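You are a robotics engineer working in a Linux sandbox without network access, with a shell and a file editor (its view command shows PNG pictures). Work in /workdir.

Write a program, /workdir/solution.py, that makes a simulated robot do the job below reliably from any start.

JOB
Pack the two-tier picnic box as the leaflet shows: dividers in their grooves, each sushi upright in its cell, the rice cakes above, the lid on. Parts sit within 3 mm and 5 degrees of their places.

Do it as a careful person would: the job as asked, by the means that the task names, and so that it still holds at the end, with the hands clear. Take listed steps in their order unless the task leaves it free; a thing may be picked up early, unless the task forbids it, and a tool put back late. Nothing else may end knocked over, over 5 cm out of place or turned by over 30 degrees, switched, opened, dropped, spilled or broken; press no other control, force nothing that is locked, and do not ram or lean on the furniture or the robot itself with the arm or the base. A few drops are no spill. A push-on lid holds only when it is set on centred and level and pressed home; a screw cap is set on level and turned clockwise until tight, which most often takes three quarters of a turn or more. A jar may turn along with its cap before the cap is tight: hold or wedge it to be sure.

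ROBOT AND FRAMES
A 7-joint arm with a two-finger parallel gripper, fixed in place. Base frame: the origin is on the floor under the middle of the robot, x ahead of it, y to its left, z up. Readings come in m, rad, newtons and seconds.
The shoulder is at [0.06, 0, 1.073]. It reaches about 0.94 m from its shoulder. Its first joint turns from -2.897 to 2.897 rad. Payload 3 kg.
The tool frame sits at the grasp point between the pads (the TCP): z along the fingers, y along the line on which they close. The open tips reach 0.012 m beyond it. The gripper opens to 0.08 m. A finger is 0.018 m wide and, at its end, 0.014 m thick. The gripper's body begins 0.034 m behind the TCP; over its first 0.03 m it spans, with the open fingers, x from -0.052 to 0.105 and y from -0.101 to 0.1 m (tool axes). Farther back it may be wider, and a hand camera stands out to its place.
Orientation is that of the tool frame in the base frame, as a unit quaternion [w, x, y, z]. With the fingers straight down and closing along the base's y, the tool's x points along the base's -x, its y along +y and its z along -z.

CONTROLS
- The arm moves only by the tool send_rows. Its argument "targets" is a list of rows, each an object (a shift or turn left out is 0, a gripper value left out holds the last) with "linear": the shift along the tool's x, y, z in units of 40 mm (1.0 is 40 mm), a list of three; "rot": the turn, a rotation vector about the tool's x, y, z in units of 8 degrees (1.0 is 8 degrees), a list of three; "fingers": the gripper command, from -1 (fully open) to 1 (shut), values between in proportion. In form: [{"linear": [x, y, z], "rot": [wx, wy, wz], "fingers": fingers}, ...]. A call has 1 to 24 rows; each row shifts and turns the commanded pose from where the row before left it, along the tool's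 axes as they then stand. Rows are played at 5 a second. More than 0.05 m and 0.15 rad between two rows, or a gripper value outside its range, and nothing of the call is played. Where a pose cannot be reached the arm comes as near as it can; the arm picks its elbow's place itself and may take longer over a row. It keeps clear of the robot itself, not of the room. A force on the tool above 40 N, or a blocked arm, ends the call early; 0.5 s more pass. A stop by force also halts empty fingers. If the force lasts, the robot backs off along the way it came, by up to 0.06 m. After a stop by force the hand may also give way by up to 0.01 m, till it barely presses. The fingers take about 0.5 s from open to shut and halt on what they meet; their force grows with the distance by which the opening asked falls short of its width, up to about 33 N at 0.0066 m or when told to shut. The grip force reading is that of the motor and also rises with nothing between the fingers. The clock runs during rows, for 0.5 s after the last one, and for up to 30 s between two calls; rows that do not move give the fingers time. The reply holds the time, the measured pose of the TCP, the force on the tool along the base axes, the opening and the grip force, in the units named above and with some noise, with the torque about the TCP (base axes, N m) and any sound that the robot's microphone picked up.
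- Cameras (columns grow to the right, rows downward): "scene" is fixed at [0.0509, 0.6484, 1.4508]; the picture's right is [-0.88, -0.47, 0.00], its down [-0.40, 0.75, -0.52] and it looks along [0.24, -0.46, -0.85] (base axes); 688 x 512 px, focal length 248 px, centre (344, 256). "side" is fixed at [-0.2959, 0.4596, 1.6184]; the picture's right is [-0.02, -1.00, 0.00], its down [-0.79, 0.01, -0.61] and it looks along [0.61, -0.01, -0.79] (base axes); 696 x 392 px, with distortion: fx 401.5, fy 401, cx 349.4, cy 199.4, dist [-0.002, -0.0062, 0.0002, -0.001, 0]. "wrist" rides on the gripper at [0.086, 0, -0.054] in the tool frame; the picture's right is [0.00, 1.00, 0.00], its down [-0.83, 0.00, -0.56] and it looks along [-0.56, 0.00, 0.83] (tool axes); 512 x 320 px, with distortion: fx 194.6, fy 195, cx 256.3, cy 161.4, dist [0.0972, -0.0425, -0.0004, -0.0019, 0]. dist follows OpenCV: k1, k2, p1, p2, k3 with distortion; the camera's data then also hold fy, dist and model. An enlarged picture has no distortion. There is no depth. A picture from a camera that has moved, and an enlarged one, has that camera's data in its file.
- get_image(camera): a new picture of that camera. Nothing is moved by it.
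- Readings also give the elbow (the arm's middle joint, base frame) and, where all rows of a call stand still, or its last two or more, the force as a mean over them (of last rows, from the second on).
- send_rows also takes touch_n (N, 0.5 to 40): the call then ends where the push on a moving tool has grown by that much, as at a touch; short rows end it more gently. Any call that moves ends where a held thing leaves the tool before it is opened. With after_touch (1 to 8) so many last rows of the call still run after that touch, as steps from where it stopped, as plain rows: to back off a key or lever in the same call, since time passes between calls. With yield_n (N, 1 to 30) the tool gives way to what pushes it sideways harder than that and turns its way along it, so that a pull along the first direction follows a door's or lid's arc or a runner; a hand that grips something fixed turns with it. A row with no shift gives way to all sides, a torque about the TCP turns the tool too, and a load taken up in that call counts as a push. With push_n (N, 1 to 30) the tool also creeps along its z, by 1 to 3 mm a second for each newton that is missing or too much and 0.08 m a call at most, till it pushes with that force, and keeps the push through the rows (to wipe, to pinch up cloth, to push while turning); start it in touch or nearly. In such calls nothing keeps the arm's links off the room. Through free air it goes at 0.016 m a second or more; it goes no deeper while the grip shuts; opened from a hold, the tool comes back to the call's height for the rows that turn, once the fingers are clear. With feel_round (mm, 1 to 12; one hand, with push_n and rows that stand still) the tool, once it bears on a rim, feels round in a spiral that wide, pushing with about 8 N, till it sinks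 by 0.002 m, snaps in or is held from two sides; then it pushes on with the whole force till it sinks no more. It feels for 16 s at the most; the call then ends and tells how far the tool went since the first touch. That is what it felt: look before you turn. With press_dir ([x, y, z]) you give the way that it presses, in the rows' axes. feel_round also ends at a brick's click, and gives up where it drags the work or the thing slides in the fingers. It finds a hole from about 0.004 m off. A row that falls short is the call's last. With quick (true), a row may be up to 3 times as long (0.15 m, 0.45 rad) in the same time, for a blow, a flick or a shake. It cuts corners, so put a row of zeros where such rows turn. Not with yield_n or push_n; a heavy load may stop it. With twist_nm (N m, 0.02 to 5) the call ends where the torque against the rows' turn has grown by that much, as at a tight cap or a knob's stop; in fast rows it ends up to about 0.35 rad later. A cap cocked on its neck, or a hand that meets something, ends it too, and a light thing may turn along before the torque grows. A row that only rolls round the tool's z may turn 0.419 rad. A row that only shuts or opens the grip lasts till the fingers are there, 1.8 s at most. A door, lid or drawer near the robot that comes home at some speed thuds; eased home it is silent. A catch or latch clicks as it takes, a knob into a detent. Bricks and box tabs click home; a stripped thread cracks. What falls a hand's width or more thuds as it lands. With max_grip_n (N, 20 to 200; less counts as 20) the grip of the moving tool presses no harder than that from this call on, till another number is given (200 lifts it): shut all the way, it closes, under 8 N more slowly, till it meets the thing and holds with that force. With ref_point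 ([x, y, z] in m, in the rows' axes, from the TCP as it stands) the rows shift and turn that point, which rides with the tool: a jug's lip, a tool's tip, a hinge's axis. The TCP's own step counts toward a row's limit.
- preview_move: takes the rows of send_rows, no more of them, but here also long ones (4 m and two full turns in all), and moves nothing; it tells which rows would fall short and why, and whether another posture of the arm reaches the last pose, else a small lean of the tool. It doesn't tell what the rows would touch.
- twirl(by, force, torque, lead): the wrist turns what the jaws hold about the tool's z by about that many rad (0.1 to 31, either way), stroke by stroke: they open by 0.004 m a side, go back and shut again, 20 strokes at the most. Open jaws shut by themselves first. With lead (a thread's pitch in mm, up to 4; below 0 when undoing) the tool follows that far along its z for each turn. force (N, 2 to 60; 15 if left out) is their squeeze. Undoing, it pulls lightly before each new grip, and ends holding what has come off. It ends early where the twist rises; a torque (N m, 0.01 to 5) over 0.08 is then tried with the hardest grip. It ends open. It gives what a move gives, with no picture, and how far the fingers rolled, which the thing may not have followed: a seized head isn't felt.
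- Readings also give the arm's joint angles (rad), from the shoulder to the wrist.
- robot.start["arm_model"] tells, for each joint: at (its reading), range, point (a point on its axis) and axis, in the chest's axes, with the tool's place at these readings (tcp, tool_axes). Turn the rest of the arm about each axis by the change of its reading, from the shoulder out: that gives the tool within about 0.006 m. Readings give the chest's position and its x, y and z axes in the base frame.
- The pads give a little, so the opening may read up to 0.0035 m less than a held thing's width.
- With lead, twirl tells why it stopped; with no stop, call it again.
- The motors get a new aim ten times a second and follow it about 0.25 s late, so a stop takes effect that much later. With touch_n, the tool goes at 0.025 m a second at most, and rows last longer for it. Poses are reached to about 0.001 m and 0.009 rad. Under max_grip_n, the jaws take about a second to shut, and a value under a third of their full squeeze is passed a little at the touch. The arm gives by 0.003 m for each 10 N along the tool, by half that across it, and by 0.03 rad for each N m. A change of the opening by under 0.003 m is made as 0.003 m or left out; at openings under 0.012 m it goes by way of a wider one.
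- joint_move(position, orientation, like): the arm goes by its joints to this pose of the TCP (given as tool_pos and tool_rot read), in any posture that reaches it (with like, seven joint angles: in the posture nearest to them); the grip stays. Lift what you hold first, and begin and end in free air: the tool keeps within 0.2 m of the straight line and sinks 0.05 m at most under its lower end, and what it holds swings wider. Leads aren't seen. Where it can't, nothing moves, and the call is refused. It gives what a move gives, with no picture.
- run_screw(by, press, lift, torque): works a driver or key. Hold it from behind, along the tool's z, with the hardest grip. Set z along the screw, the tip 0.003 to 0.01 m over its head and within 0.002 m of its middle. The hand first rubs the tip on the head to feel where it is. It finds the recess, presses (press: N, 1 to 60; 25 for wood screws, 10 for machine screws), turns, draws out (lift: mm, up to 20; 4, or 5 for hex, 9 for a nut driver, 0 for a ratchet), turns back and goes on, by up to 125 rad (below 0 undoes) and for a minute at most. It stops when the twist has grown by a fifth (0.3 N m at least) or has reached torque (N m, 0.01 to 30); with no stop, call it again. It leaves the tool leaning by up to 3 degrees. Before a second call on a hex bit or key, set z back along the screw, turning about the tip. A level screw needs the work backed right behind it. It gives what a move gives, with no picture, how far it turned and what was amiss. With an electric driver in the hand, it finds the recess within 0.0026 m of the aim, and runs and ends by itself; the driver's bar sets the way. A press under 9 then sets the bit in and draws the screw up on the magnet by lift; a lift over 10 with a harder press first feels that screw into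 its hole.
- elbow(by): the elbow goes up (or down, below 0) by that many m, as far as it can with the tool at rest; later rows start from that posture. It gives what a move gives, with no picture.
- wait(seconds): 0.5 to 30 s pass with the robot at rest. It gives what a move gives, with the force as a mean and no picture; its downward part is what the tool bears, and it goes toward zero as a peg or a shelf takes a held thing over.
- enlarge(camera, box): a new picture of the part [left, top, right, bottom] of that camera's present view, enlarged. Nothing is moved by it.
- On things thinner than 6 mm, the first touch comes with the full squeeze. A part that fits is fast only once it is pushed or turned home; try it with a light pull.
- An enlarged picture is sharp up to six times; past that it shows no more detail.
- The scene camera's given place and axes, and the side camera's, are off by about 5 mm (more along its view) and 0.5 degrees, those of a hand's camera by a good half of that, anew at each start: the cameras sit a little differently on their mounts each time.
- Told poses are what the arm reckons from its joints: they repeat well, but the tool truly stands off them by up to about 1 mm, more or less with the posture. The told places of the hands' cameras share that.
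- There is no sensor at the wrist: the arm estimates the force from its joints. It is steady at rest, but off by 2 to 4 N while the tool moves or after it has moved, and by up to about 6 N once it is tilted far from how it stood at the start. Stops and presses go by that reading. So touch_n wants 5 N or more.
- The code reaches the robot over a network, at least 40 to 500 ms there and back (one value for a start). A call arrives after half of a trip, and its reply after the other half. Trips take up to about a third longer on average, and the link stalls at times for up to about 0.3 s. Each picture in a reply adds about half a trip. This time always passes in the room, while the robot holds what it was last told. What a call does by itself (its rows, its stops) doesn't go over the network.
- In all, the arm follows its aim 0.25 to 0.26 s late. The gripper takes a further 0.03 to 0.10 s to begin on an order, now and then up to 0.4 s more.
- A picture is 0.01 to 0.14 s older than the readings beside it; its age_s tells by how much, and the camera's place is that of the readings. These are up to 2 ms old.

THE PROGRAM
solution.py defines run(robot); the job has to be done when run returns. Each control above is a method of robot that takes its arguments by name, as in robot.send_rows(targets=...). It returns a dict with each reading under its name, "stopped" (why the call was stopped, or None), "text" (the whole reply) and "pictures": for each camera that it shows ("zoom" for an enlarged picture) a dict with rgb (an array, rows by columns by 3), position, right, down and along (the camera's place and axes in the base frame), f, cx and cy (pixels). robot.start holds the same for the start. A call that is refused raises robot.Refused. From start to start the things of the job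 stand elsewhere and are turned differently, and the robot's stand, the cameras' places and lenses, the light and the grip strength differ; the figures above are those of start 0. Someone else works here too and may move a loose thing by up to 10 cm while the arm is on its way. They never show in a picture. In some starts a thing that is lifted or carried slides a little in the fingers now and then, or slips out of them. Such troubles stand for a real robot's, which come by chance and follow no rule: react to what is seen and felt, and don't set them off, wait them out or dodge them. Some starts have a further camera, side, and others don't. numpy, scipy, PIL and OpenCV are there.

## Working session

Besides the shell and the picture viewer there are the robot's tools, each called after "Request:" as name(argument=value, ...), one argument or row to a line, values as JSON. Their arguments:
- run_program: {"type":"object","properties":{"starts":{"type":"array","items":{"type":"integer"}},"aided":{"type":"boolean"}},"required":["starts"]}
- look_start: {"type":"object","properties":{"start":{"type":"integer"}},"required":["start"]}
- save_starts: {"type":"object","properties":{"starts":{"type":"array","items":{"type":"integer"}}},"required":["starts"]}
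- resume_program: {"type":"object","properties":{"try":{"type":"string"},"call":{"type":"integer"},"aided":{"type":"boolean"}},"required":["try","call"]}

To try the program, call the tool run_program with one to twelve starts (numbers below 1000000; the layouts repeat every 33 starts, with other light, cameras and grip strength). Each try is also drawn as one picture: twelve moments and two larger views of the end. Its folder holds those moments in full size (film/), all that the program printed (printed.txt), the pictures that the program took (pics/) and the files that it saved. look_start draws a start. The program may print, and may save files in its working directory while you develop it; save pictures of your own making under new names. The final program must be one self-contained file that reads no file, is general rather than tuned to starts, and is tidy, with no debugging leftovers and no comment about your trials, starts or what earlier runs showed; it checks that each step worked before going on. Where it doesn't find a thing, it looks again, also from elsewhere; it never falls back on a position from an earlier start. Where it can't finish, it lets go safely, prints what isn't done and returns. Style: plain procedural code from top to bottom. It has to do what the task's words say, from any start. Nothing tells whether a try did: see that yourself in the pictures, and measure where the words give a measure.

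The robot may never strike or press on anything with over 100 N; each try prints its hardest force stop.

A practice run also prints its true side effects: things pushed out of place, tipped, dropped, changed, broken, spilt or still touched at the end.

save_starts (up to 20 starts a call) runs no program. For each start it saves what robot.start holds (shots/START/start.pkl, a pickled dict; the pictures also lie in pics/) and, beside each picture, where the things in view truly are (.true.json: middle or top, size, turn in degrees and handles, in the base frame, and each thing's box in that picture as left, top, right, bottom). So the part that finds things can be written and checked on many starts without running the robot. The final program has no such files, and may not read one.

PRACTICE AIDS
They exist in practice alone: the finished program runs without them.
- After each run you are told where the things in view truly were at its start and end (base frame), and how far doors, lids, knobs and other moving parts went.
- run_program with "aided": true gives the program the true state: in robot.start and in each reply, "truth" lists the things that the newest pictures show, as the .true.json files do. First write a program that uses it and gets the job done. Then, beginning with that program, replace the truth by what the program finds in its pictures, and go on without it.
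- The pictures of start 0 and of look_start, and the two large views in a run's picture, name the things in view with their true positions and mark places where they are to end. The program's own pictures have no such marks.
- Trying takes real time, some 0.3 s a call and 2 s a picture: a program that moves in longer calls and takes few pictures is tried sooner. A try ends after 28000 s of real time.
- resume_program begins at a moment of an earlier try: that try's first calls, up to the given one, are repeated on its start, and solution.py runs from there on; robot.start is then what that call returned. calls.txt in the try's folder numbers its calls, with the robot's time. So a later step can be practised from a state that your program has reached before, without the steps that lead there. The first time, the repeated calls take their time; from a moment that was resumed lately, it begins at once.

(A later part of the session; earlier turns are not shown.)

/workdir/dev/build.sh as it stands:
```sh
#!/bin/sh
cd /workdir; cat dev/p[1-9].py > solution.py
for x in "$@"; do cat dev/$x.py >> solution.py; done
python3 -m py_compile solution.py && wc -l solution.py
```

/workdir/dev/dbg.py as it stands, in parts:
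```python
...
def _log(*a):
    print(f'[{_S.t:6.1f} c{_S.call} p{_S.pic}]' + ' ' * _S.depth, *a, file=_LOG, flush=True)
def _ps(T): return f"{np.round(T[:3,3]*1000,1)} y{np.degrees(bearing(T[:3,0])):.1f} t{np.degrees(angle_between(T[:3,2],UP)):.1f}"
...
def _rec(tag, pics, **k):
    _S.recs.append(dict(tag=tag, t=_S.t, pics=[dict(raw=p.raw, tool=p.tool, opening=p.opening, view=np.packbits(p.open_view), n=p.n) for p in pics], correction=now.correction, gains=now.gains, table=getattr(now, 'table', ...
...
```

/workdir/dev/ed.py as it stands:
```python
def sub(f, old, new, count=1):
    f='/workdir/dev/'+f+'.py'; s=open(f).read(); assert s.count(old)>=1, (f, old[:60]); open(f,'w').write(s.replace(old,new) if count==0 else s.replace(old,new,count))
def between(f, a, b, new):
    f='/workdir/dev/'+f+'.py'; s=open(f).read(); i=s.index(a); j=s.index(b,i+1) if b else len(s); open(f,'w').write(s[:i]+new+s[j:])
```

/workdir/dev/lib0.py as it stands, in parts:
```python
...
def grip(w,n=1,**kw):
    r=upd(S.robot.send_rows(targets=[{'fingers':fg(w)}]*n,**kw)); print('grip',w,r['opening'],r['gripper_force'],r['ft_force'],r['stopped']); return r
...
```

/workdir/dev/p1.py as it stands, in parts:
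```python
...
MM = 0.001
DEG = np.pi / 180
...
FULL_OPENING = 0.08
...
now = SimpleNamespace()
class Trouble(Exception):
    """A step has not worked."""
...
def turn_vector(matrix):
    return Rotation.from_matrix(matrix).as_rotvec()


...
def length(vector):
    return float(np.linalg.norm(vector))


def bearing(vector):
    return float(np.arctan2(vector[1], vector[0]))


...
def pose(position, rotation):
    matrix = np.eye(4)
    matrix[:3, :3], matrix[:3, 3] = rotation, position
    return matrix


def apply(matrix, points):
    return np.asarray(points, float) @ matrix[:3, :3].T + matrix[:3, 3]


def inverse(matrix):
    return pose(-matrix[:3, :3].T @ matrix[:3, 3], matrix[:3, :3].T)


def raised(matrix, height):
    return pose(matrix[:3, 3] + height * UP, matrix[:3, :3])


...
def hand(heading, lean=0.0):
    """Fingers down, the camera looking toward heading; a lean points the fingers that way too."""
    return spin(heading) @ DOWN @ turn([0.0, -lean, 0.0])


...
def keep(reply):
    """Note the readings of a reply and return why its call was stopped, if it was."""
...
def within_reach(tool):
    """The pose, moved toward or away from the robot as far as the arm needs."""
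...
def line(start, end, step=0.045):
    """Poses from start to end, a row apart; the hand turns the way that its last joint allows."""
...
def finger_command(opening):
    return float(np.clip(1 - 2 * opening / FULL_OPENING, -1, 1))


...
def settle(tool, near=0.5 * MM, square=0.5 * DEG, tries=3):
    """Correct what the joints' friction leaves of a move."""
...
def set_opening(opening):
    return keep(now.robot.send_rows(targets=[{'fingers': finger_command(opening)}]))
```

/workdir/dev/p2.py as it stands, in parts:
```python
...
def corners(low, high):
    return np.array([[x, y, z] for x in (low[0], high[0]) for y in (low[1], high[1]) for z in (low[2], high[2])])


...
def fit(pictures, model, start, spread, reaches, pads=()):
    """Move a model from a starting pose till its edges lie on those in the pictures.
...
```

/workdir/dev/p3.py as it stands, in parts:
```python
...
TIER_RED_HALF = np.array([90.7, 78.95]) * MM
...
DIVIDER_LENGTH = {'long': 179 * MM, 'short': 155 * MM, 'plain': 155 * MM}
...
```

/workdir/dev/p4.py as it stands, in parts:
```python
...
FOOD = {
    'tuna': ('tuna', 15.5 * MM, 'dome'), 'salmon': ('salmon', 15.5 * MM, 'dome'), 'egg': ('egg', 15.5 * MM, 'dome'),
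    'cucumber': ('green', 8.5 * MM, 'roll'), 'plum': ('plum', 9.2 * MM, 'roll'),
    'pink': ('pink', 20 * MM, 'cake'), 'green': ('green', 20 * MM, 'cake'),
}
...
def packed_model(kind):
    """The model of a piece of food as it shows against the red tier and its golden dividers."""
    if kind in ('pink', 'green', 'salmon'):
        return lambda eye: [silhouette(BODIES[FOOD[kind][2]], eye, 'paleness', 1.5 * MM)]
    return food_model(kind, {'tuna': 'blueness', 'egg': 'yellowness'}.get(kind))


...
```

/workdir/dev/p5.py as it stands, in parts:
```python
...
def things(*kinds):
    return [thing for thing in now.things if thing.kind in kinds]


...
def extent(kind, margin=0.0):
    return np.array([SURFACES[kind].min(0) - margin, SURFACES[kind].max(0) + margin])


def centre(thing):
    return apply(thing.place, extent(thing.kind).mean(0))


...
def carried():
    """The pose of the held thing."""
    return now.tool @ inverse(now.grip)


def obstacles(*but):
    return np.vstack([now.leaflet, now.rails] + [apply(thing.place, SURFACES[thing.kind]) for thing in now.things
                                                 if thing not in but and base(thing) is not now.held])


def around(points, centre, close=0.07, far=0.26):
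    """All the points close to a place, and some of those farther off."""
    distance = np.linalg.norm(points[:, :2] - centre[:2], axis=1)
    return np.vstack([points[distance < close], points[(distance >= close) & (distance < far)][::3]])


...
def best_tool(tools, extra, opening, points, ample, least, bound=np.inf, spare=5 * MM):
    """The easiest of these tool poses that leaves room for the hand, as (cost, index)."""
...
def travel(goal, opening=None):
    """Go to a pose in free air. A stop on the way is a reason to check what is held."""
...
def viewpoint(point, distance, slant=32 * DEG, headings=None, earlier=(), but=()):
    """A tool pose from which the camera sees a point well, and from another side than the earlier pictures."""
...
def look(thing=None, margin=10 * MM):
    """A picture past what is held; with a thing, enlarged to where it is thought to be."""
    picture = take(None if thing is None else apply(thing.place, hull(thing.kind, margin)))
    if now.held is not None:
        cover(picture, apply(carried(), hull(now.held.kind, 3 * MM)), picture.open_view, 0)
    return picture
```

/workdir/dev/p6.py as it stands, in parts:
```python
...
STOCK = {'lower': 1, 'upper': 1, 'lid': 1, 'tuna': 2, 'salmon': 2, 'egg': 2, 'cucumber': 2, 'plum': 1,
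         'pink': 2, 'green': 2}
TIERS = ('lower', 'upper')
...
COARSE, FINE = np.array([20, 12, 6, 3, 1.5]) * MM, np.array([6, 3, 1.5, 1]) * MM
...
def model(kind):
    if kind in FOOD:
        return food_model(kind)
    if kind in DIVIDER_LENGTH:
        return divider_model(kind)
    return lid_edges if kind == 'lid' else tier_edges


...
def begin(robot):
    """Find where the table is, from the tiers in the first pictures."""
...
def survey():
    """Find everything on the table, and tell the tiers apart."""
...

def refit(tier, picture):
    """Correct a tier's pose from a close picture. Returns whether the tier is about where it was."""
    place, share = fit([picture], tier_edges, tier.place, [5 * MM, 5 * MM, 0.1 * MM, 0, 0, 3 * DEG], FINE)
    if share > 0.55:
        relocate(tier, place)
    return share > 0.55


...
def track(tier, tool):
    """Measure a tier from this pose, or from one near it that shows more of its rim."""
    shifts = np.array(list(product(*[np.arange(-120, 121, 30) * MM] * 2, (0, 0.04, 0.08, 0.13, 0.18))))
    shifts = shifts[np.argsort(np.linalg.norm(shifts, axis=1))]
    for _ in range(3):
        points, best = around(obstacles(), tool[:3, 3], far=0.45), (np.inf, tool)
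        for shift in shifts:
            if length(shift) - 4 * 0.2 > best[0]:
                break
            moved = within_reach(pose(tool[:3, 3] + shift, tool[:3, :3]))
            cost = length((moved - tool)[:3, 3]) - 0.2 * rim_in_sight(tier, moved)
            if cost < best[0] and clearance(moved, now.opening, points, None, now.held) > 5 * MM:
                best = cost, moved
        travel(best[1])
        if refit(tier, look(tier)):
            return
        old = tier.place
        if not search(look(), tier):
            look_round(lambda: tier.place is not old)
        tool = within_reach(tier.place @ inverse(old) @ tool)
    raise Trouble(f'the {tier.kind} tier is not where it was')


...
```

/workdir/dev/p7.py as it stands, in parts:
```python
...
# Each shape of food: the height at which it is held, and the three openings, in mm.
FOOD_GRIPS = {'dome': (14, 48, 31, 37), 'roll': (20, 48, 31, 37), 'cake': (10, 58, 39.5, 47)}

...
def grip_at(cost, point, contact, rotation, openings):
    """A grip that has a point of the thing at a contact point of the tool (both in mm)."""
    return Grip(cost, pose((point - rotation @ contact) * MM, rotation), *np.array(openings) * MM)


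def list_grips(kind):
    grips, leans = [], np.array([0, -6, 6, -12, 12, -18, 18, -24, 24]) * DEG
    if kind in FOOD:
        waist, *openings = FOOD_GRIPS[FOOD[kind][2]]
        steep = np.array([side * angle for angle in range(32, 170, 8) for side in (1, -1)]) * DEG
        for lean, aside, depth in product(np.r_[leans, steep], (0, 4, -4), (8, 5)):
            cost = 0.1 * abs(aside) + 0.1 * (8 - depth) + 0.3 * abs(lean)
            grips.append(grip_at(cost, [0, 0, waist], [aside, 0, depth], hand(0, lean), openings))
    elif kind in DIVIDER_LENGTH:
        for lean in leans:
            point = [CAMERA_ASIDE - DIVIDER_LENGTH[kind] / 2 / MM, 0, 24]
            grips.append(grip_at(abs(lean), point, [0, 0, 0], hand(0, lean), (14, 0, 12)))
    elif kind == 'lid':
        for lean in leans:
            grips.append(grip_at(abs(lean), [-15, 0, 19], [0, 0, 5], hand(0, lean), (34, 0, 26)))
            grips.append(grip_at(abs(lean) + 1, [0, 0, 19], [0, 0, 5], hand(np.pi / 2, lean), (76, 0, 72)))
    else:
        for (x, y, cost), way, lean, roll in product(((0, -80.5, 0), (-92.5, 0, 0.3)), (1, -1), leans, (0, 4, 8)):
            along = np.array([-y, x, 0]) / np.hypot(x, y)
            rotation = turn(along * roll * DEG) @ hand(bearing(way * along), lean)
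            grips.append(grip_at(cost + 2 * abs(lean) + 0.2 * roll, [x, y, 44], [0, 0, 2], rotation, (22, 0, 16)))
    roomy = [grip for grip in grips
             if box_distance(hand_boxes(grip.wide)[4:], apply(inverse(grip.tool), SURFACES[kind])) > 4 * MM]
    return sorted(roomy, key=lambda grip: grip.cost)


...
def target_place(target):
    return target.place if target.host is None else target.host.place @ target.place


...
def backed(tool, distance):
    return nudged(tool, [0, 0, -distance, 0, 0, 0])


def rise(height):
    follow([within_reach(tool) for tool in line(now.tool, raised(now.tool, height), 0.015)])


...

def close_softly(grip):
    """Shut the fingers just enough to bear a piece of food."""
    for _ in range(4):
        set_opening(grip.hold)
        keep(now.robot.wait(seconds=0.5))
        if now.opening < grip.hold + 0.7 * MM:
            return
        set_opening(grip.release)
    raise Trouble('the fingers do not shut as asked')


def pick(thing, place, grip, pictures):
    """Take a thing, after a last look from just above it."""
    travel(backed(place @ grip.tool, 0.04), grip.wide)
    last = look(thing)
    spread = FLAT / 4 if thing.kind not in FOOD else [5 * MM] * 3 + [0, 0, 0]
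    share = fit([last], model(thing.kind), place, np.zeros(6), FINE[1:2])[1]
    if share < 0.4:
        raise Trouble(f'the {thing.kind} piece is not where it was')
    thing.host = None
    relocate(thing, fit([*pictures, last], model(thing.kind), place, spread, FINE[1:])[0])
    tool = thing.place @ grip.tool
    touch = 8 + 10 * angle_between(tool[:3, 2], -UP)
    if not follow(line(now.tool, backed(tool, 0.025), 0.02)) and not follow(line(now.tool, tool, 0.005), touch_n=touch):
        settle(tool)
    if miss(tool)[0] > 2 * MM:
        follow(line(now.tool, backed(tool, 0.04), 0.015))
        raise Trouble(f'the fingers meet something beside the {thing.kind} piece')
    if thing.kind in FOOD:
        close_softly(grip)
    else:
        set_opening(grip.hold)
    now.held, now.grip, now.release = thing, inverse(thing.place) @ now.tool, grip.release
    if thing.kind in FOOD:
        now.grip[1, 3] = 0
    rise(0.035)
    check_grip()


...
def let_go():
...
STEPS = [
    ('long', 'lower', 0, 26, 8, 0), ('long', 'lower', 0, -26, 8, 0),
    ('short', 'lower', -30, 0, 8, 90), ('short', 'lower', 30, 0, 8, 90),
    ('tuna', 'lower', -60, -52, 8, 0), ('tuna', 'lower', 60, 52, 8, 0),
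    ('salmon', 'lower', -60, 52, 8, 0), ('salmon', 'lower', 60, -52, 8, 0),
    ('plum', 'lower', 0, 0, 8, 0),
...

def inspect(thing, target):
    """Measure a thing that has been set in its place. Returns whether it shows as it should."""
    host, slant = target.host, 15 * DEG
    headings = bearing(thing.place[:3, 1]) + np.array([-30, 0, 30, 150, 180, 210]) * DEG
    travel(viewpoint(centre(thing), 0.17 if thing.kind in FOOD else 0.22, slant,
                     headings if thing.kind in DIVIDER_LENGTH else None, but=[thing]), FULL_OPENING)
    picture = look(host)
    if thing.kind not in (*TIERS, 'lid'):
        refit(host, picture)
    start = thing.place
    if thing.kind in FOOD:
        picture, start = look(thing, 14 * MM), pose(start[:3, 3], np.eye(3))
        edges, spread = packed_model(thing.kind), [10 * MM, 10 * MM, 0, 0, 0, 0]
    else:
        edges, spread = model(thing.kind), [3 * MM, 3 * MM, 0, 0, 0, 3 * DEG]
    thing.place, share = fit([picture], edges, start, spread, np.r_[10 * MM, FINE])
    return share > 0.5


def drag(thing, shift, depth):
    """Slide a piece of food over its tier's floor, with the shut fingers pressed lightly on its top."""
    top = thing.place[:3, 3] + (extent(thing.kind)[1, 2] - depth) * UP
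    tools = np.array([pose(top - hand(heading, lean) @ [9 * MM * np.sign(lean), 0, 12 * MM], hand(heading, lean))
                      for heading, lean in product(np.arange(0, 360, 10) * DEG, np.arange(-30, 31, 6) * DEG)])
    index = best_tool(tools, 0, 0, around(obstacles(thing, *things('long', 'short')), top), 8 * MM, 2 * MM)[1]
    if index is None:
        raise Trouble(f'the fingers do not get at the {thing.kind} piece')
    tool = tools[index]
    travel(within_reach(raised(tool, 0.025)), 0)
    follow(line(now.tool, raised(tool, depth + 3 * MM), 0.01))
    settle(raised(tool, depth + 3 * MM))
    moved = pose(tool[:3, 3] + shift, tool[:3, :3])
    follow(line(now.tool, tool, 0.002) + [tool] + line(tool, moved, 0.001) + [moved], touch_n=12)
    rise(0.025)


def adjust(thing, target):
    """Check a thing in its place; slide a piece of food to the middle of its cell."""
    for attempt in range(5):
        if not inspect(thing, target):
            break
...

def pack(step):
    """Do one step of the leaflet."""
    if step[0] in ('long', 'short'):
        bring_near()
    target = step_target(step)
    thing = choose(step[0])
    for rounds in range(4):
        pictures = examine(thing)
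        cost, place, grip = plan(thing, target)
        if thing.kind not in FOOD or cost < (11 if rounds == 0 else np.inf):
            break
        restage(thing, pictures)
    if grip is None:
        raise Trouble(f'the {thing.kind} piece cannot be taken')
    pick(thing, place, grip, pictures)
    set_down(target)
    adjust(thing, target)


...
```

```bash
cd /workdir && cat > tmp/e2.py <<'EOF'
import sys; sys.path.insert(0,'/workdir/dev')
from ed import *
sub('p7',"FOOD_GRIPS = {'dome': (14, 48, 31, 37), 'roll': (20, 48, 31, 37), 'cake': (10, 58, 39.5, 47)}","FOOD_GRIPS = {'dome': (14, 48, 31.6, 37), 'roll': (20, 48, 31.6, 37), 'cake': (10, 58, 41.2, 48)}")
sub('p7',"grips.append(grip_at(abs(lean), [-15, 0, 19], [0, 0, 5], hand(0, lean), (34, 0, 26)))","grips.append(grip_at(abs(lean), [0, 0, 19], [0, 0, 5], hand(0, lean), (34, 0, 26)))")
between('p7','def close_softly','def pick(','''def close_softly(grip):
    """Shut the fingers just enough to bear a piece of food."""
    for tighter in np.array([0, 0.5, 1, 1.5, 2.2]) * MM:
        set_opening(grip.hold - tighter)
        squeezes = [now.robot.wait(seconds=0.5)['gripper_force'] for _ in range(3)]
        keep(now.robot.wait(seconds=0.5))
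        if np.mean([*squeezes, now.squeeze]) > 0.3:
            return
        set_opening(grip.release)
    follow(line(now.tool, backed(now.tool, 0.04), 0.015))
    raise Trouble('the fingers find nothing to hold')


''')
between('p7','def inspect(thing, target):','def pack(step)','''def inspect(thing, target):
    """Measure a thing that has been set in its place. Returns whether it shows as it should."""
    host, pictures = target.host, []
    across = bearing(thing.place[:3, 1]) + np.array([-30, 0, 30, 150, 180, 210]) * DEG
    for _ in range(1 if thing.kind in FOOD else 2):
        travel(viewpoint(centre(thing), 0.17 if thing.kind in FOOD else 0.25, 15 * DEG,
                         across if thing.kind in DIVIDER_LENGTH else None, pictures, [thing]), FULL_OPENING)
        pictures.append(look(host))
    if thing.kind not in (*TIERS, 'lid') and not refit(host, pictures):
        return False
    start, edges, spread = thing.place, model(thing.kind), [3 * MM] * 3 + [2 * DEG] * 3
    if thing.kind in FOOD:
        pictures, start = [look(thing, 14 * MM)], pose(start[:3, 3], np.eye(3))
        edges, spread = packed_model(thing.kind), [10 * MM, 10 * MM, 0, 0, 0, 0]
    thing.place, share = fit(pictures, edges, start, spread, np.r_[10 * MM, FINE])
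    return share > 0.5


def drag(thing, shift, depth):
    """Press the shut fingers lightly on top of a thing, and slide it over what it stands on."""
    spot = np.array([0, 0, extent(thing.kind)[1, 2] - depth])
    if thing.kind in TIERS:
        axis = np.argmax(np.abs(shift @ thing.place[:3, :2]))
        spot[axis] = TIER_RED_HALF[axis] * np.sign((now.shoulder - centre(thing)) @ thing.place[:3, axis])
    top = apply(thing.place, spot)
    tools = np.array([pose(top - hand(heading, lean) @ [9 * MM * np.sign(lean), 0, 12 * MM], hand(heading, lean))
                      for heading, lean in product(np.arange(0, 360, 10) * DEG, np.arange(-30, 31, 6) * DEG)])
    beneath = things(*DIVIDER_LENGTH) if thing.kind not in TIERS else []
    index = best_tool(tools, 0, 0, around(obstacles(thing, *beneath), top), 8 * MM, 2 * MM)[1]
    if index is None:
        raise Trouble(f'the fingers do not get at the {thing.kind} piece')
    tool = tools[index]
    travel(within_reach(raised(tool, 0.025)), 0)
    follow(line(now.tool, raised(tool, depth + 6 * MM), 0.01))
    settle(raised(tool, depth + 6 * MM))
    moved = pose(tool[:3, 3] + shift, tool[:3, :3])
    follow(line(now.tool, tool, 0.002) + [tool] + line(tool, moved, 0.001) + [moved],
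           touch_n=12 if thing.kind in FOOD else 25)
    rise(0.025)


def adjust(thing, target):
    """Check a thing in its place, and slide or press it home if it is a little off."""
    for attempt in range(5 if thing.kind in FOOD else 3):
        if not inspect(thing, target):
            break
        goal, box = target_place(target), corners(*extent(thing.kind))
        shift = (goal - thing.place)[:3, 3] * [1, 1, 0]
        proud = np.max((apply(thing.place, box) - apply(goal, box))[:, 2])
        if thing.kind in FOOD:
            if length(shift) < (1.7 * MM if attempt < 3 else 2.6 * MM):
                return
            drag(thing, 1.2 * shift, (3.6 + 0.2 * attempt) * MM)
        elif length(shift) < 2.2 * MM and proud < 2 * MM:
            thing.place = goal
            return
        else:
            drag(thing, shift * (thing.kind not in DIVIDER_LENGTH), 3 * MM)
        thing.place = goal
    thing.host = None
    raise Trouble(f'the {thing.kind} piece does not sit right')


''')
sub('p6','''def refit(tier, picture):
    """Correct a tier's pose from a close picture. Returns whether the tier is about where it was."""
    place, share = fit([picture], ''','''def refit(tier, pictures):
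    """Correct a tier's pose from close pictures. Returns whether the tier is about where it was."""
    place, share = fit(pictures, ''')
sub('p6',"if refit(tier, look(tier)):","if refit(tier, [look(tier)]):")
EOF
python3 tmp/e2.py
cat > dev/inj.py <<'EOF'

# ---- fault injection (practice only): let go of the load somewhere on its way
_INJ = SimpleNamespace(rng=None, rate={}, armed=None, left=99, after=None, count=0)
_follow, _pick = follow, pick
def pick(thing, place, grip, pictures):
    _INJ.rng = _INJ.rng or np.random.default_rng(int(abs(now.shoulder[2] + now.table_bearing) * 1e6) + _SEED)
    _INJ.armed = None; _pick(thing, place, grip, pictures)
    group = 'food' if thing.kind in FOOD else 'div' if thing.kind in DIVIDER_LENGTH else thing.kind
    if _INJ.left and _INJ.rng.random() < _INJ.rate.get(group, 0) and not getattr(thing, 'was_dropped', 0):
        _INJ.armed = _INJ.rng.uniform(*_SPAN)
def follow(tools, opening=None, **options):
    if now.held is None or _INJ.armed is None or len(tools) < 5 or options: return _follow(tools, opening, **options)
    k = max(1, int(_INJ.armed * len(tools))); _INJ.armed = None; _INJ.left -= 1; _INJ.count += 1; was = now.opening; now.held.was_dropped = 1
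    rows, last = [], now.tool
    for t in tools[:k + 3][:24]:
        c = inverse(last) @ t; s, w = c[:3, 3], turn_vector(c[:3, :3]); f = min(1, 0.049 / max(length(s), 1e-9), 0.148 / max(length(w), 1e-9))
        rows.append({'linear': (f * s / 0.04).tolist(), 'rot': (f * w / (8 * DEG)).tolist()}); last = t
    rows[min(k, len(rows) - 1)]['fingers'] = finger_command(was + 12 * MM)
    keep(now.robot.send_rows(targets=rows)); set_opening(was if now.held.kind in FOOD else 0)
    _log('EXP INJECT', now.held.kind, k, len(tools), _ps(carried()))
    return 'injected'
_SEED, _SPAN = 0, (0.1, 1.0)
EOF
cat > dev/x11.py <<'EOF'

_SPAN = (0.45, 1.0)
def _locate(th):
    views = []
    for tool in (now.tool, None):
        travel(viewpoint(centre(th), 0.24, 15 * DEG, earlier=views, but=[th]), FULL_OPENING); views.append(look())
    _rec('drop', views, kind=th.kind, start=th.place, place=th.place, share=0, things=[(t.kind, t.place.copy(), t.host is not None) for t in now.things if t is not th])
    t = [t for t in _S.truth if th.kind in t['name']]
    _log('EXP fell', [(np.round(apply(inverse(things('lower')[0].place), x['centre']) * 1e3), x['tilt']) for x in t])
def _exp(robot):
    begin(robot); survey(); now.outline = [centre(t)[:2] for t in now.things]
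    for i, step in enumerate(STEPS):
        _INJ.rate = {'food': float(i % 2 == 0 or i > 9), 'div': float(i == 14), 'lid': 1.0}
        try: pack(step)
        except Trouble as e:
            if now.held: let_go()
            lost = [t for t in now.things if getattr(t, 'was_dropped', 0) == 1]
            for th in lost:
                th.was_dropped = 2
                try: _locate(th)
                except Trouble: pass
                now.things.remove(th); STOCK[th.kind] = STOCK.get(th.kind, 1) - 1
_run = _exp
EOF
dev/build.sh dbg inj x11
```

```text
1951 solution.py
```

Request:
run_program(
  starts=[37,13,34],
  aided=true,
)

```text
start 37: the program ran to its end; ended at 798 s after 451 calls; force stops 0; side effects: pb egg1 on the floor; picture: runs/027_start37/film.png
truly, at the start (base frame, m): lower tier middle [0.537, 0.396, 0.767], turned 111.0 degrees; upper tier middle [0.712, 0.209, 0.765], turned 133.0 degrees; picnic box lid middle [0.381, 0.572, 0.754], turned -144.0 degrees; long notched divider middle [0.427, 0.286, 0.756], turned -45.0 degrees; long notched divider middle [0.407, 0.266, 0.756], turned -45.0 degrees; short notched divider middle [0.388, 0.246, 0.756], turned -45.0 degrees; short notched divider middle [0.368, 0.226, 0.756], turned -45.0 degrees; plain divider middle [0.348, 0.206, 0.756], turned -45.0 degrees; salmon sushi middle [0.038, 0.601, 0.754], turned -16.0 degrees; salmon sushi middle [0.195, 0.403, 0.764], turned -112.0 degrees; tuna sushi middle [0.151, 0.37, 0.754], turned 127.0 degrees; tuna sushi middle [0.114, 0.677, 0.754], turned -51.0 degrees; egg sushi middle [0.309, 0.361, 0.764], turned 26.0 degrees; egg sushi middle [0.254, 0.649, 0.754], turned 83.0 degrees; cucumber roll middle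 [0.206, 0.304, 0.753], turned 156.0 degrees; cucumber roll middle [0.137, 0.445, 0.763], turned 63.0 degrees
truly, at the end (base frame, m): lower tier middle [0.537, 0.396, 0.767], turned 111.0 degrees; upper tier middle [0.538, 0.396, 0.815], turned 111.0 degrees; picnic box lid middle [0.384, 0.302, 0.782], turned -63.0 degrees; long notched divider middle [0.424, 0.289, 0.756], turned -45.0 degrees; long notched divider middle [0.528, 0.39, 0.769], turned -60.0 degrees; short notched divider middle [0.386, 0.247, 0.756], turned -45.0 degrees; short notched divider middle [0.366, 0.226, 0.756], turned -45.0 degrees; plain divider middle [0.544, 0.379, 0.8], turned 21.0 degrees; salmon sushi middle [0.26, 0.468, 0.764], turned -2.0 degrees; salmon sushi middle [0.53, 0.464, 0.764], turned -87.0 degrees; tuna sushi middle [0.608, 0.357, 0.764], turned 106.0 degrees; tuna sushi middle [0.114, 0.677, 0.754], turned -51.0 degrees; egg sushi middle [0.51, 0.356, 0.764], turned 34.0 degrees; egg sushi middle [-0.342, 0.312, 0.016], turned 84.0 degrees; cucumber roll middle [0.499, 0.456, 0.774], turned 122.0 degrees; cucumber roll middle [0.325, 0.399, 0.763], turned 41.0 degrees

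start 13: the program ran to its end; ended at 947 s after 604 calls; force stops 0; side effects: none; picture: runs/027_start13/film.png
truly, at the start (base frame, m): lower tier middle [0.619, 0.336, 0.767], turned -45.0 degrees; upper tier middle [0.821, 0.166, 0.765], turned -44.0 degrees; picnic box lid middle [0.453, 0.523, 0.754], turned -47.0 degrees; long notched divider middle [0.533, 0.25, 0.756], turned -45.0 degrees; long notched divider middle [0.513, 0.23, 0.756], turned -45.0 degrees; short notched divider middle [0.494, 0.211, 0.756], turned -45.0 degrees; short notched divider middle [0.474, 0.191, 0.756], turned -45.0 degrees; plain divider middle [0.454, 0.171, 0.756], turned -45.0 degrees; salmon sushi middle [0.234, 0.638, 0.754], turned 150.0 degrees; salmon sushi middle [0.388, 0.397, 0.764], turned -165.0 degrees; tuna sushi middle [0.238, 0.37, 0.754], turned -125.0 degrees; tuna sushi middle [0.36, 0.326, 0.764], turned -88.0 degrees; egg sushi middle [0.41, 0.716, 0.754], turned -7.0 degrees; egg sushi middle [0.173, 0.584, 0.754], turned -149.0 degrees; cucumber roll middle [0.294, 0.502, 0.763], turned 65.0 degrees; cucumber roll middle [0.349, 0.238, 0.753], turned 178.0 degrees
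truly, at the end (base frame, m): lower tier middle [0.62, 0.336, 0.767], turned -45.0 degrees; upper tier middle [0.62, 0.334, 0.817], turned -45.0 degrees; picnic box lid middle [0.474, 0.453, 0.801], turned -38.0 degrees; long notched divider middle [0.602, 0.317, 0.762], turned -45.0 degrees; long notched divider middle [0.638, 0.354, 0.762], turned -45.0 degrees; short notched divider middle [0.641, 0.315, 0.762], turned 45.0 degrees; short notched divider middle [0.598, 0.357, 0.762], turned 45.0 degrees; plain divider middle [0.578, 0.213, 0.755], turned -42.0 degrees; salmon sushi middle [0.626, 0.254, 0.764], turned 52.0 degrees; salmon sushi middle [0.603, 0.42, 0.766], turned -44.0 degrees; tuna sushi middle [0.467, 0.386, 0.756], turned 155.0 degrees; tuna sushi middle [0.699, 0.329, 0.764], turned -110.0 degrees; egg sushi middle [0.581, 0.299, 0.764], turned -31.0 degrees; egg sushi middle [0.618, 0.398, 0.779], turned -167.0 degrees; cucumber roll middle [0.506, 0.38, 0.755], turned 52.0 degrees; cucumber roll middle [0.577, 0.377, 0.763], turned 174.0 degrees

start 34: the program ran to its end; ended at 1046 s after 599 calls; force stops 0; side effects: none; picture: runs/027_start34/film.png
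truly, at the start (base frame, m): lower tier middle [0.548, 0.336, 0.767], turned -45.0 degrees; upper tier middle [0.775, 0.144, 0.765], turned -36.0 degrees; picnic box lid middle [0.39, 0.513, 0.754], turned -45.0 degrees; long notched divider middle [0.463, 0.25, 0.756], turned -45.0 degrees; long notched divider middle [0.443, 0.23, 0.756], turned -45.0 degrees; short notched divider middle [0.423, 0.211, 0.756], turned -45.0 degrees; short notched divider middle [0.403, 0.191, 0.756], turned -45.0 degrees; plain divider middle [0.383, 0.171, 0.756], turned -45.0 degrees; salmon sushi middle [0.279, 0.244, 0.754], turned -139.0 degrees; salmon sushi middle [0.134, 0.621, 0.754], turned -92.0 degrees; tuna sushi middle [0.083, 0.433, 0.754], turned 29.0 degrees; tuna sushi middle [0.236, 0.482, 0.764], turned 151.0 degrees; egg sushi middle [0.06, 0.545, 0.754], turned -128.0 degrees; egg sushi middle [0.325, 0.29, 0.764], turned 148.0 degrees; cucumber roll middle [0.243, 0.655, 0.753], turned 113.0 degrees; cucumber roll middle [0.145, 0.407, 0.759], turned -17.0 degrees
truly, at the end (base frame, m): lower tier middle [0.549, 0.336, 0.767], turned -45.0 degrees; upper tier middle [0.548, 0.335, 0.814], turned -45.0 degrees; picnic box lid middle [0.397, 0.429, 0.806], turned -35.0 degrees; long notched divider middle [0.53, 0.317, 0.762], turned -45.0 degrees; long notched divider middle [0.567, 0.354, 0.762], turned -45.0 degrees; short notched divider middle [0.569, 0.314, 0.762], turned 45.0 degrees; short notched divider middle [0.527, 0.357, 0.762], turned 45.0 degrees; plain divider middle [0.442, 0.249, 0.76], turned -14.0 degrees; salmon sushi middle [0.292, 0.253, 0.756], turned -133.0 degrees; salmon sushi middle [0.554, 0.256, 0.764], turned 154.0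 degrees; tuna sushi middle [0.284, 0.385, 0.764], turned 44.0 degrees; tuna sushi middle [0.628, 0.33, 0.764], turned 109.0 degrees; egg sushi middle [0.384, 0.378, 0.758], turned 101.0 degrees; egg sushi middle [0.55, 0.324, 0.766], turned 172.0 degrees; cucumber roll middle [0.532, 0.375, 0.814], turned -147.0 degrees; cucumber roll middle [0.507, 0.379, 0.763], turned -113.0 degrees
```

```bash
cd /workdir && head -c 2500 <(awk '/pack =/{f=1} f' runs/027_start37/log.txt | grep -v "plan ->" | cut -c1-170); echo; for r in 13 34; do python3 dev/sm.py 027_start$r | sed 's/STOP send_rows . {} stopped in row 1: the held thing left the tool; th//g; s/array//g; s/POSTURE[^S]*SHORT[^c]*ched as far as the arm can//g' | cut -c1-260; done
```

```text
[  89.8 c47 p22] pack ==================== ('long', 'lower', 0, 26, 8, 0)
[  93.6 c49 p23]   fit examine long share 0.89 d[ 0.3  0.1 -0. ] r[-0.  0. -0.] ERR[ 1.2 -0.6 -0.4] tilt0 dyaw-0.2
[  98.7 c51 p24]   fit pick long share 1.00 d[0. 0. 0.] r[-0. -0. -0.] ERR[ 1.2 -0.6 -0.4] tilt0 dyaw-0.2
[  98.7 c51 p24]   fit pick long share 0.85 d[0.2 0.3 0. ] r[-0.   0.  -0.1] ERR[ 0.9 -0.7 -0.4] tilt0 dyaw-0.3
[ 105.4 c56 p25]   fit check_grip long share 0.74 d[-0.  -0.4  0. ] r[0.  0.  0.2] ERR[ 1.7 -2.5 -0.2] tilt1 dyaw-0.1
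[ 105.4 c56 p25]  pick -> opening 3.1 squeeze 23.5 (0.1s)
[ 109.3 c57 p25]    STOP send_rows 15 {} stopped in row 13: the held thing left the tool; the commanded pose is now the measured one F [-1.8 -0.4 -0.4]
[ 109.3 c58 p26]    fit check_grip long share 0.25 d[-0. -0.  0.] r[ 0. -0.  0.] ERR[32.4 11.5 40.4] tilt14 dyaw-5.4
[ 109.3 c58 p26]    travel TROUBLE the long piece is not in the fingers
[ 109.3 c58 p26]   set_down TROUBLE the long piece is not in the fingers
[ 109.3 c58 p26]  pack TROUBLE the long piece is not in the fingers
[ 109.3 c58 p26] pack ==================== ('long', 'lower', 0, -26, 8, 0)
[ 109.3 c58 p26]  pack TROUBLE the lower tier cannot be brought within reach
[ 109.3 c58 p26] pack ==================== ('short', 'lower', -30, 0, 8, 90)
[ 109.3 c58 p26]  pack TROUBLE the lower tier cannot be brought within reach
[ 109.3 c58 p26] pack ==================== ('short', 'lower', 30, 0, 8, 90)
[ 109.3 c58 p26]  pack TROUBLE the lower tier cannot be brought within reach
[ 109.3 c58 p26] pack ==================== ('tuna', 'lower', -60, -52, 8, 0)
[ 121.2 c63 p29]   fit_food -> tuna 0.97 [151.4 369.  739.7] y0.0 t0.0 ERR[ 0.4 -1.  -0.2] tilt0 (0.1s)
[ 128.3 c65 p30]   fit pick tuna share 1.00 d[0. 0. 0.] r[-0.  0. -0.] ERR[ 0.4 -1.  -0.2] tilt0
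[ 128.3 c65 p30]   fit pick tuna share 0.97 d[ 0.   0.1 -0.1] r[-0.  0.  0.] ERR[ 0.4 -0.9 -0.3] tilt0
[ 132.3 c67 p30]   STOP send_rows 7 {'touch_n': 9.047197551197957} stopped in row 7: the force on the tool changed by as much as was asked; the commanded pose now lies on
[ 134.1 c68 p30]   pick TROUBLE the fingers meet something beside the tuna piece
[ 134.1 c68 p30]  pack TROUBLE the fingers meet something beside the tuna piece
[ 134.1 c68 p30] pack ==================== ('tuna', 'lower', 60, 52, 8, 0)
[ 144.0 c74 p33]   fit_food -> tuna 0.97 [151.5 369.  740. ] y-0.0 t0.0 ERR[ 0.5 -1.   0.1] tilt0 (0.1s)
[ 151.5 c76 p34]   fit pick tuna share 1.00 d[ 0. -0. -0.] r[0. 0. 0.] ERR[ 0.5 -1.
## 027_start13
    
c46 p21 long |0.2 0/0 |0.2 0/0 |0.1 0/0  g.97 g.99 let[0.2 26. 8.1] =>[0.4 -0.1 ] .90
c76 p29 long |0.2 0/0 |0.2 0/0 |0.3 0/0 g.00 g.00 let[0.9 -25.5 7.9] =>[0.2 0.6] .89
c107 p37 short |0.3 0/0 |0.3 0/0 |0.1 0/0 g.96 g.96 let[-29.9 -0.2 8.1] =>[-0.3 0.1 ] .84
c135 p45 short |0.2 0/0 |0.2 0/0 |0.1 0/0 g.95 g.93 let[30.2 -0.2 7.9] =>[-0.2 0.3 ] .82
c160 p53 tuna  |5.5 6/6 STOP send_rows 5 {} stopped in row 4: the held thing left the tool; th g.87 EXP INJECT tuna 14 18 [538.3 342.1 805.5] y7.3 t0.0 g.16 !! the tuna piece is not in the fingers EXP fell [(([-142., -72., 14.]), 127), (([-172., -192., 22.]), 
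c189 p61 tuna |5.5 6/6  g.55 g.64 let[60.1 52.3 23.9] =>[-1.5 1.3 ] .69 drag =>[0.2 -0. ] .84
c228 p72 salmon |5.6 6/6   g.72 EXP INJECT salmon 16 21 [609.2 413.7 805.7] y85.9 t0.1 g.00 !! the salmon piece is not in the fingers EXP fell [(([-486., -57., 12.]), 0), (([-59., 47., 24.]), 127)]
c255 p80 salmon |5.5 6/6  g.79 g.82 let[60.4 -52.5 23.7] =>[1. -1.] .87
c288 p89 plum !! the plum piece is not where it was
c290 p90 cucumber |2.3 0/0  g.85 g.00 let[-59.7 -0.6 17.1] =>[0.9 -0.2] .85
c319 p99 cucumber |2.3 0/1 g.79 EXP INJECT cucumber 11 20 [565.3 347.3 804.4] y125.5 t0.1 g.00 !! the cucumber piece is not in the fingers EXP fell [(([-111., -48., 13.]), 0), (([-58., -1., 21.]), 0)]
c350 p107 egg |3.9 0/0 g.80 EXP INJECT egg 22 26 [644.3 377. 805.3] y35.2 t0.3 g.00 !! the egg piece is not in the fingers EXP fell [(([-414., 125., 12.]), 0), (([-42., 42., 41.]), 49)]
c377 p115 egg |4.5 6/6 g.84 EXP INJECT egg 21 24 [581.1 298.9 807.6] y31.4 t0.1 g.24 !! the egg piece is not in the fingers EXP fell [(([-1., -53., 22.]), 0), (([-42., 42., 41.]), 49)]
c403 p123 upper |0.0 0/0 g.94 g.97 let[-0.3 0.7 50.1] =>[-0. 0.8 ] .00 drag =>[-0.3 1.3 ] .99 drag =>[-0.3 0. ] .00 drag !! the upper piece does not sit right
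c460 p135 plain |0.1 0/0 g.93 EXP INJECT plain 12 20 [573.2 292.9 858.8] y21.7 t0.3 g.00 !! the plain piece is not in the fingers EXP fell [(([58., -116., 12.]), 90)]
c480 p141 pink |0.4 6/6  g.88 EXP INJECT pink 15 20 [608.4 382.6 853. ] y88.7 t0.1 g.00 !! the pink piece is not in the fingers EXP fell []
c507 p149 pink |0.4 6/6  g.78 SOUND heard: thud EXP INJECT pink 9 17 [580.4 258.4 853.8] y166.5 t0.4 g.00 !! the pink piece is not in the fingers EXP fell []
c531 p157 green |0.3 6/6  g.94 EXP INJECT green 22 24 [677.1 331. 854. ] y3.4 t0.1 g.00 !! the green piece is not in the fingers EXP fell []
c558 p165 green |0.6 6/6  g.96 EXP INJECT green 27 31 [655.6 212.7 853.3] y48.8 t4.0 g.00 !! the green piece is not in the fingers EXP fell []
c581 p173 lid |0.2 0/0 g.80 EXP INJECT lid 10 21 [504.8 369.1 859.5] y134.3 t0.1 g.00 !! the lid piece is not in the fingers EXP fell [(([-185., -18., 59.]), 29)]
## 027_start34

c42 p21 long |0.2 0/0 |0.2 0/0 |0.1 0/0 g.87 g.87 let[0.2 26.5 7.8] =>[0.7 0. ] .88
c69 p29 long |0.2 0/0 |0.2 0/0 |0.3 0/0 g.88 g.88 let[-0.4 -25.8 8. ] =>[0.6 0.2] .88
c100 p37 short |0.3 0/0 |0.3 0/0 |0.1 0/0 g.86 g.83 let[-29.7 0.7 8. ]  =>[-0.1 0. ] .86
c130 p45 short |0.1 0/0 |0.1 0/0 |0.1 0/0 g.85 g.85 let[30.4 0.7 10.4] =>[-0.2 0.5] .85
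c157 p53 tuna |5.5 6/6  g.54 EXP INJECT tuna 13 22 [361.3 367.1 806. ] y-173.1 t0.3 g.00 !! the tuna piece is not in the fingers  EXP fell [(([-216., -149., 23.]), 0), (([-324., -119., 23.]), 0)]
c186 p61 tuna  |5.5 6/6   g.77 g.69 let[60. 52.2 24.6] =>[3.9 -2.4 ] .63 drag =>[-0.3 0.4 ] .68
c226 p72 salmon |5.6 6/6   g.71  SOUND heard: thud EXP INJECT salmon 12 19 [319.8 290.9 1137. ] y28.2 t3.5 POSTURE joint_move [0.1 -0.7 0.6 2.4 g.00 !! the salmon piece is not in the fingers EXP fell [(([-121., -240., 15.]), 16), (([-495., -95., 13.]), 0)]
c256 p81 salmon |5.6 6/6  g.85 g.89 let[59.3 -52.2 24.7] =>[-3.3 -2.6 ] .92 drag =>[0.2 0.7] .86
c297 p92 plum !! the plum piece is not where it was
c303 p96 cucumber  |3.0 0/23  g.59 g.84 let[-60.2 0.4 17.1] =>[1.9 -0.8] .82 drag =>[0.2 0.6] .85
c345 p107 cucumber |2.3 0/0   g.79 EXP INJECT cucumber 15 25 [490.8 398.2 805.2] y147.6 t0.2 g.00 !! the cucumber piece is not in the fingers EXP fell [(([-164., 3., 21.]), 0), (([-60., 1., 22.]), 0)]
c372 p115 egg |4.0 0/0  g.88 EXP INJECT egg 11 14 [585.5 373.8 805.4] y-149.4 t0.1 g.29 !! the egg piece is not in the fingers EXP fell [(([-491., -203., 13.]), 0), (([10., -6., 25.]), 127)]
c398 p123 egg |4.0 0/0 g.65 EXP INJECT egg 27 33 [385.2 368.5 806.9] y109.9 t0.6 g.00 !! the egg piece is not in the fingers EXP fell [(([-145., -83., 17.]), 68), (([10., -6., 25.]), 127)]
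c422 p131 upper |0.1 0/0 g.00 g.00 let[0.2 0.9 47.3] =>[-0.2 -0.7] .98
c451 p139 plain |0.1 0/0 g.85 EXP INJECT plain 11 20 [488. 278.3 857.9] y13.3 t0.1 g.01 !! the plain piece is not in the fingers EXP fell [(([-13., -135., 19.]), 7)]
c468 p145 pink  |0.4 6/6  g.65 EXP INJECT pink 13 24 [554.5 288.4 853.2] y42.7 t2.6 g.00 !! the pink piece is not in the fingers EXP fell []
c493 p153 pink |0.4 6/3  g.92 EXP INJECT pink 14 21 [518.6 288.4 853.4] y17.2 t1.4 g.16 !! the pink piece is not in the fingers EXP fell []
c520 p161 green |3.6 6/15  g.89 SOUND heard: thud EXP INJECT green 28 39 [484. 173.8 852.1] y127.3 t9.4 g.00 !! the green piece is not in the fingers EXP fell []
c547 p169 green |0.4 6/6  g.96 EXP INJECT green 19 22 [554.2 277.7 852.8] y86.4 t0.1 g.00 !! the green piece is not in the fingers EXP fell []
c574 p177 lid  |0.2 0/0 g.81 EXP INJECT lid 11 20 [454.7 318.5 857.8] y134.4 t0.3 g.15 !! the lid piece is not in the fingers EXP fell [(([-173., -42., 65.]), 32)]
```

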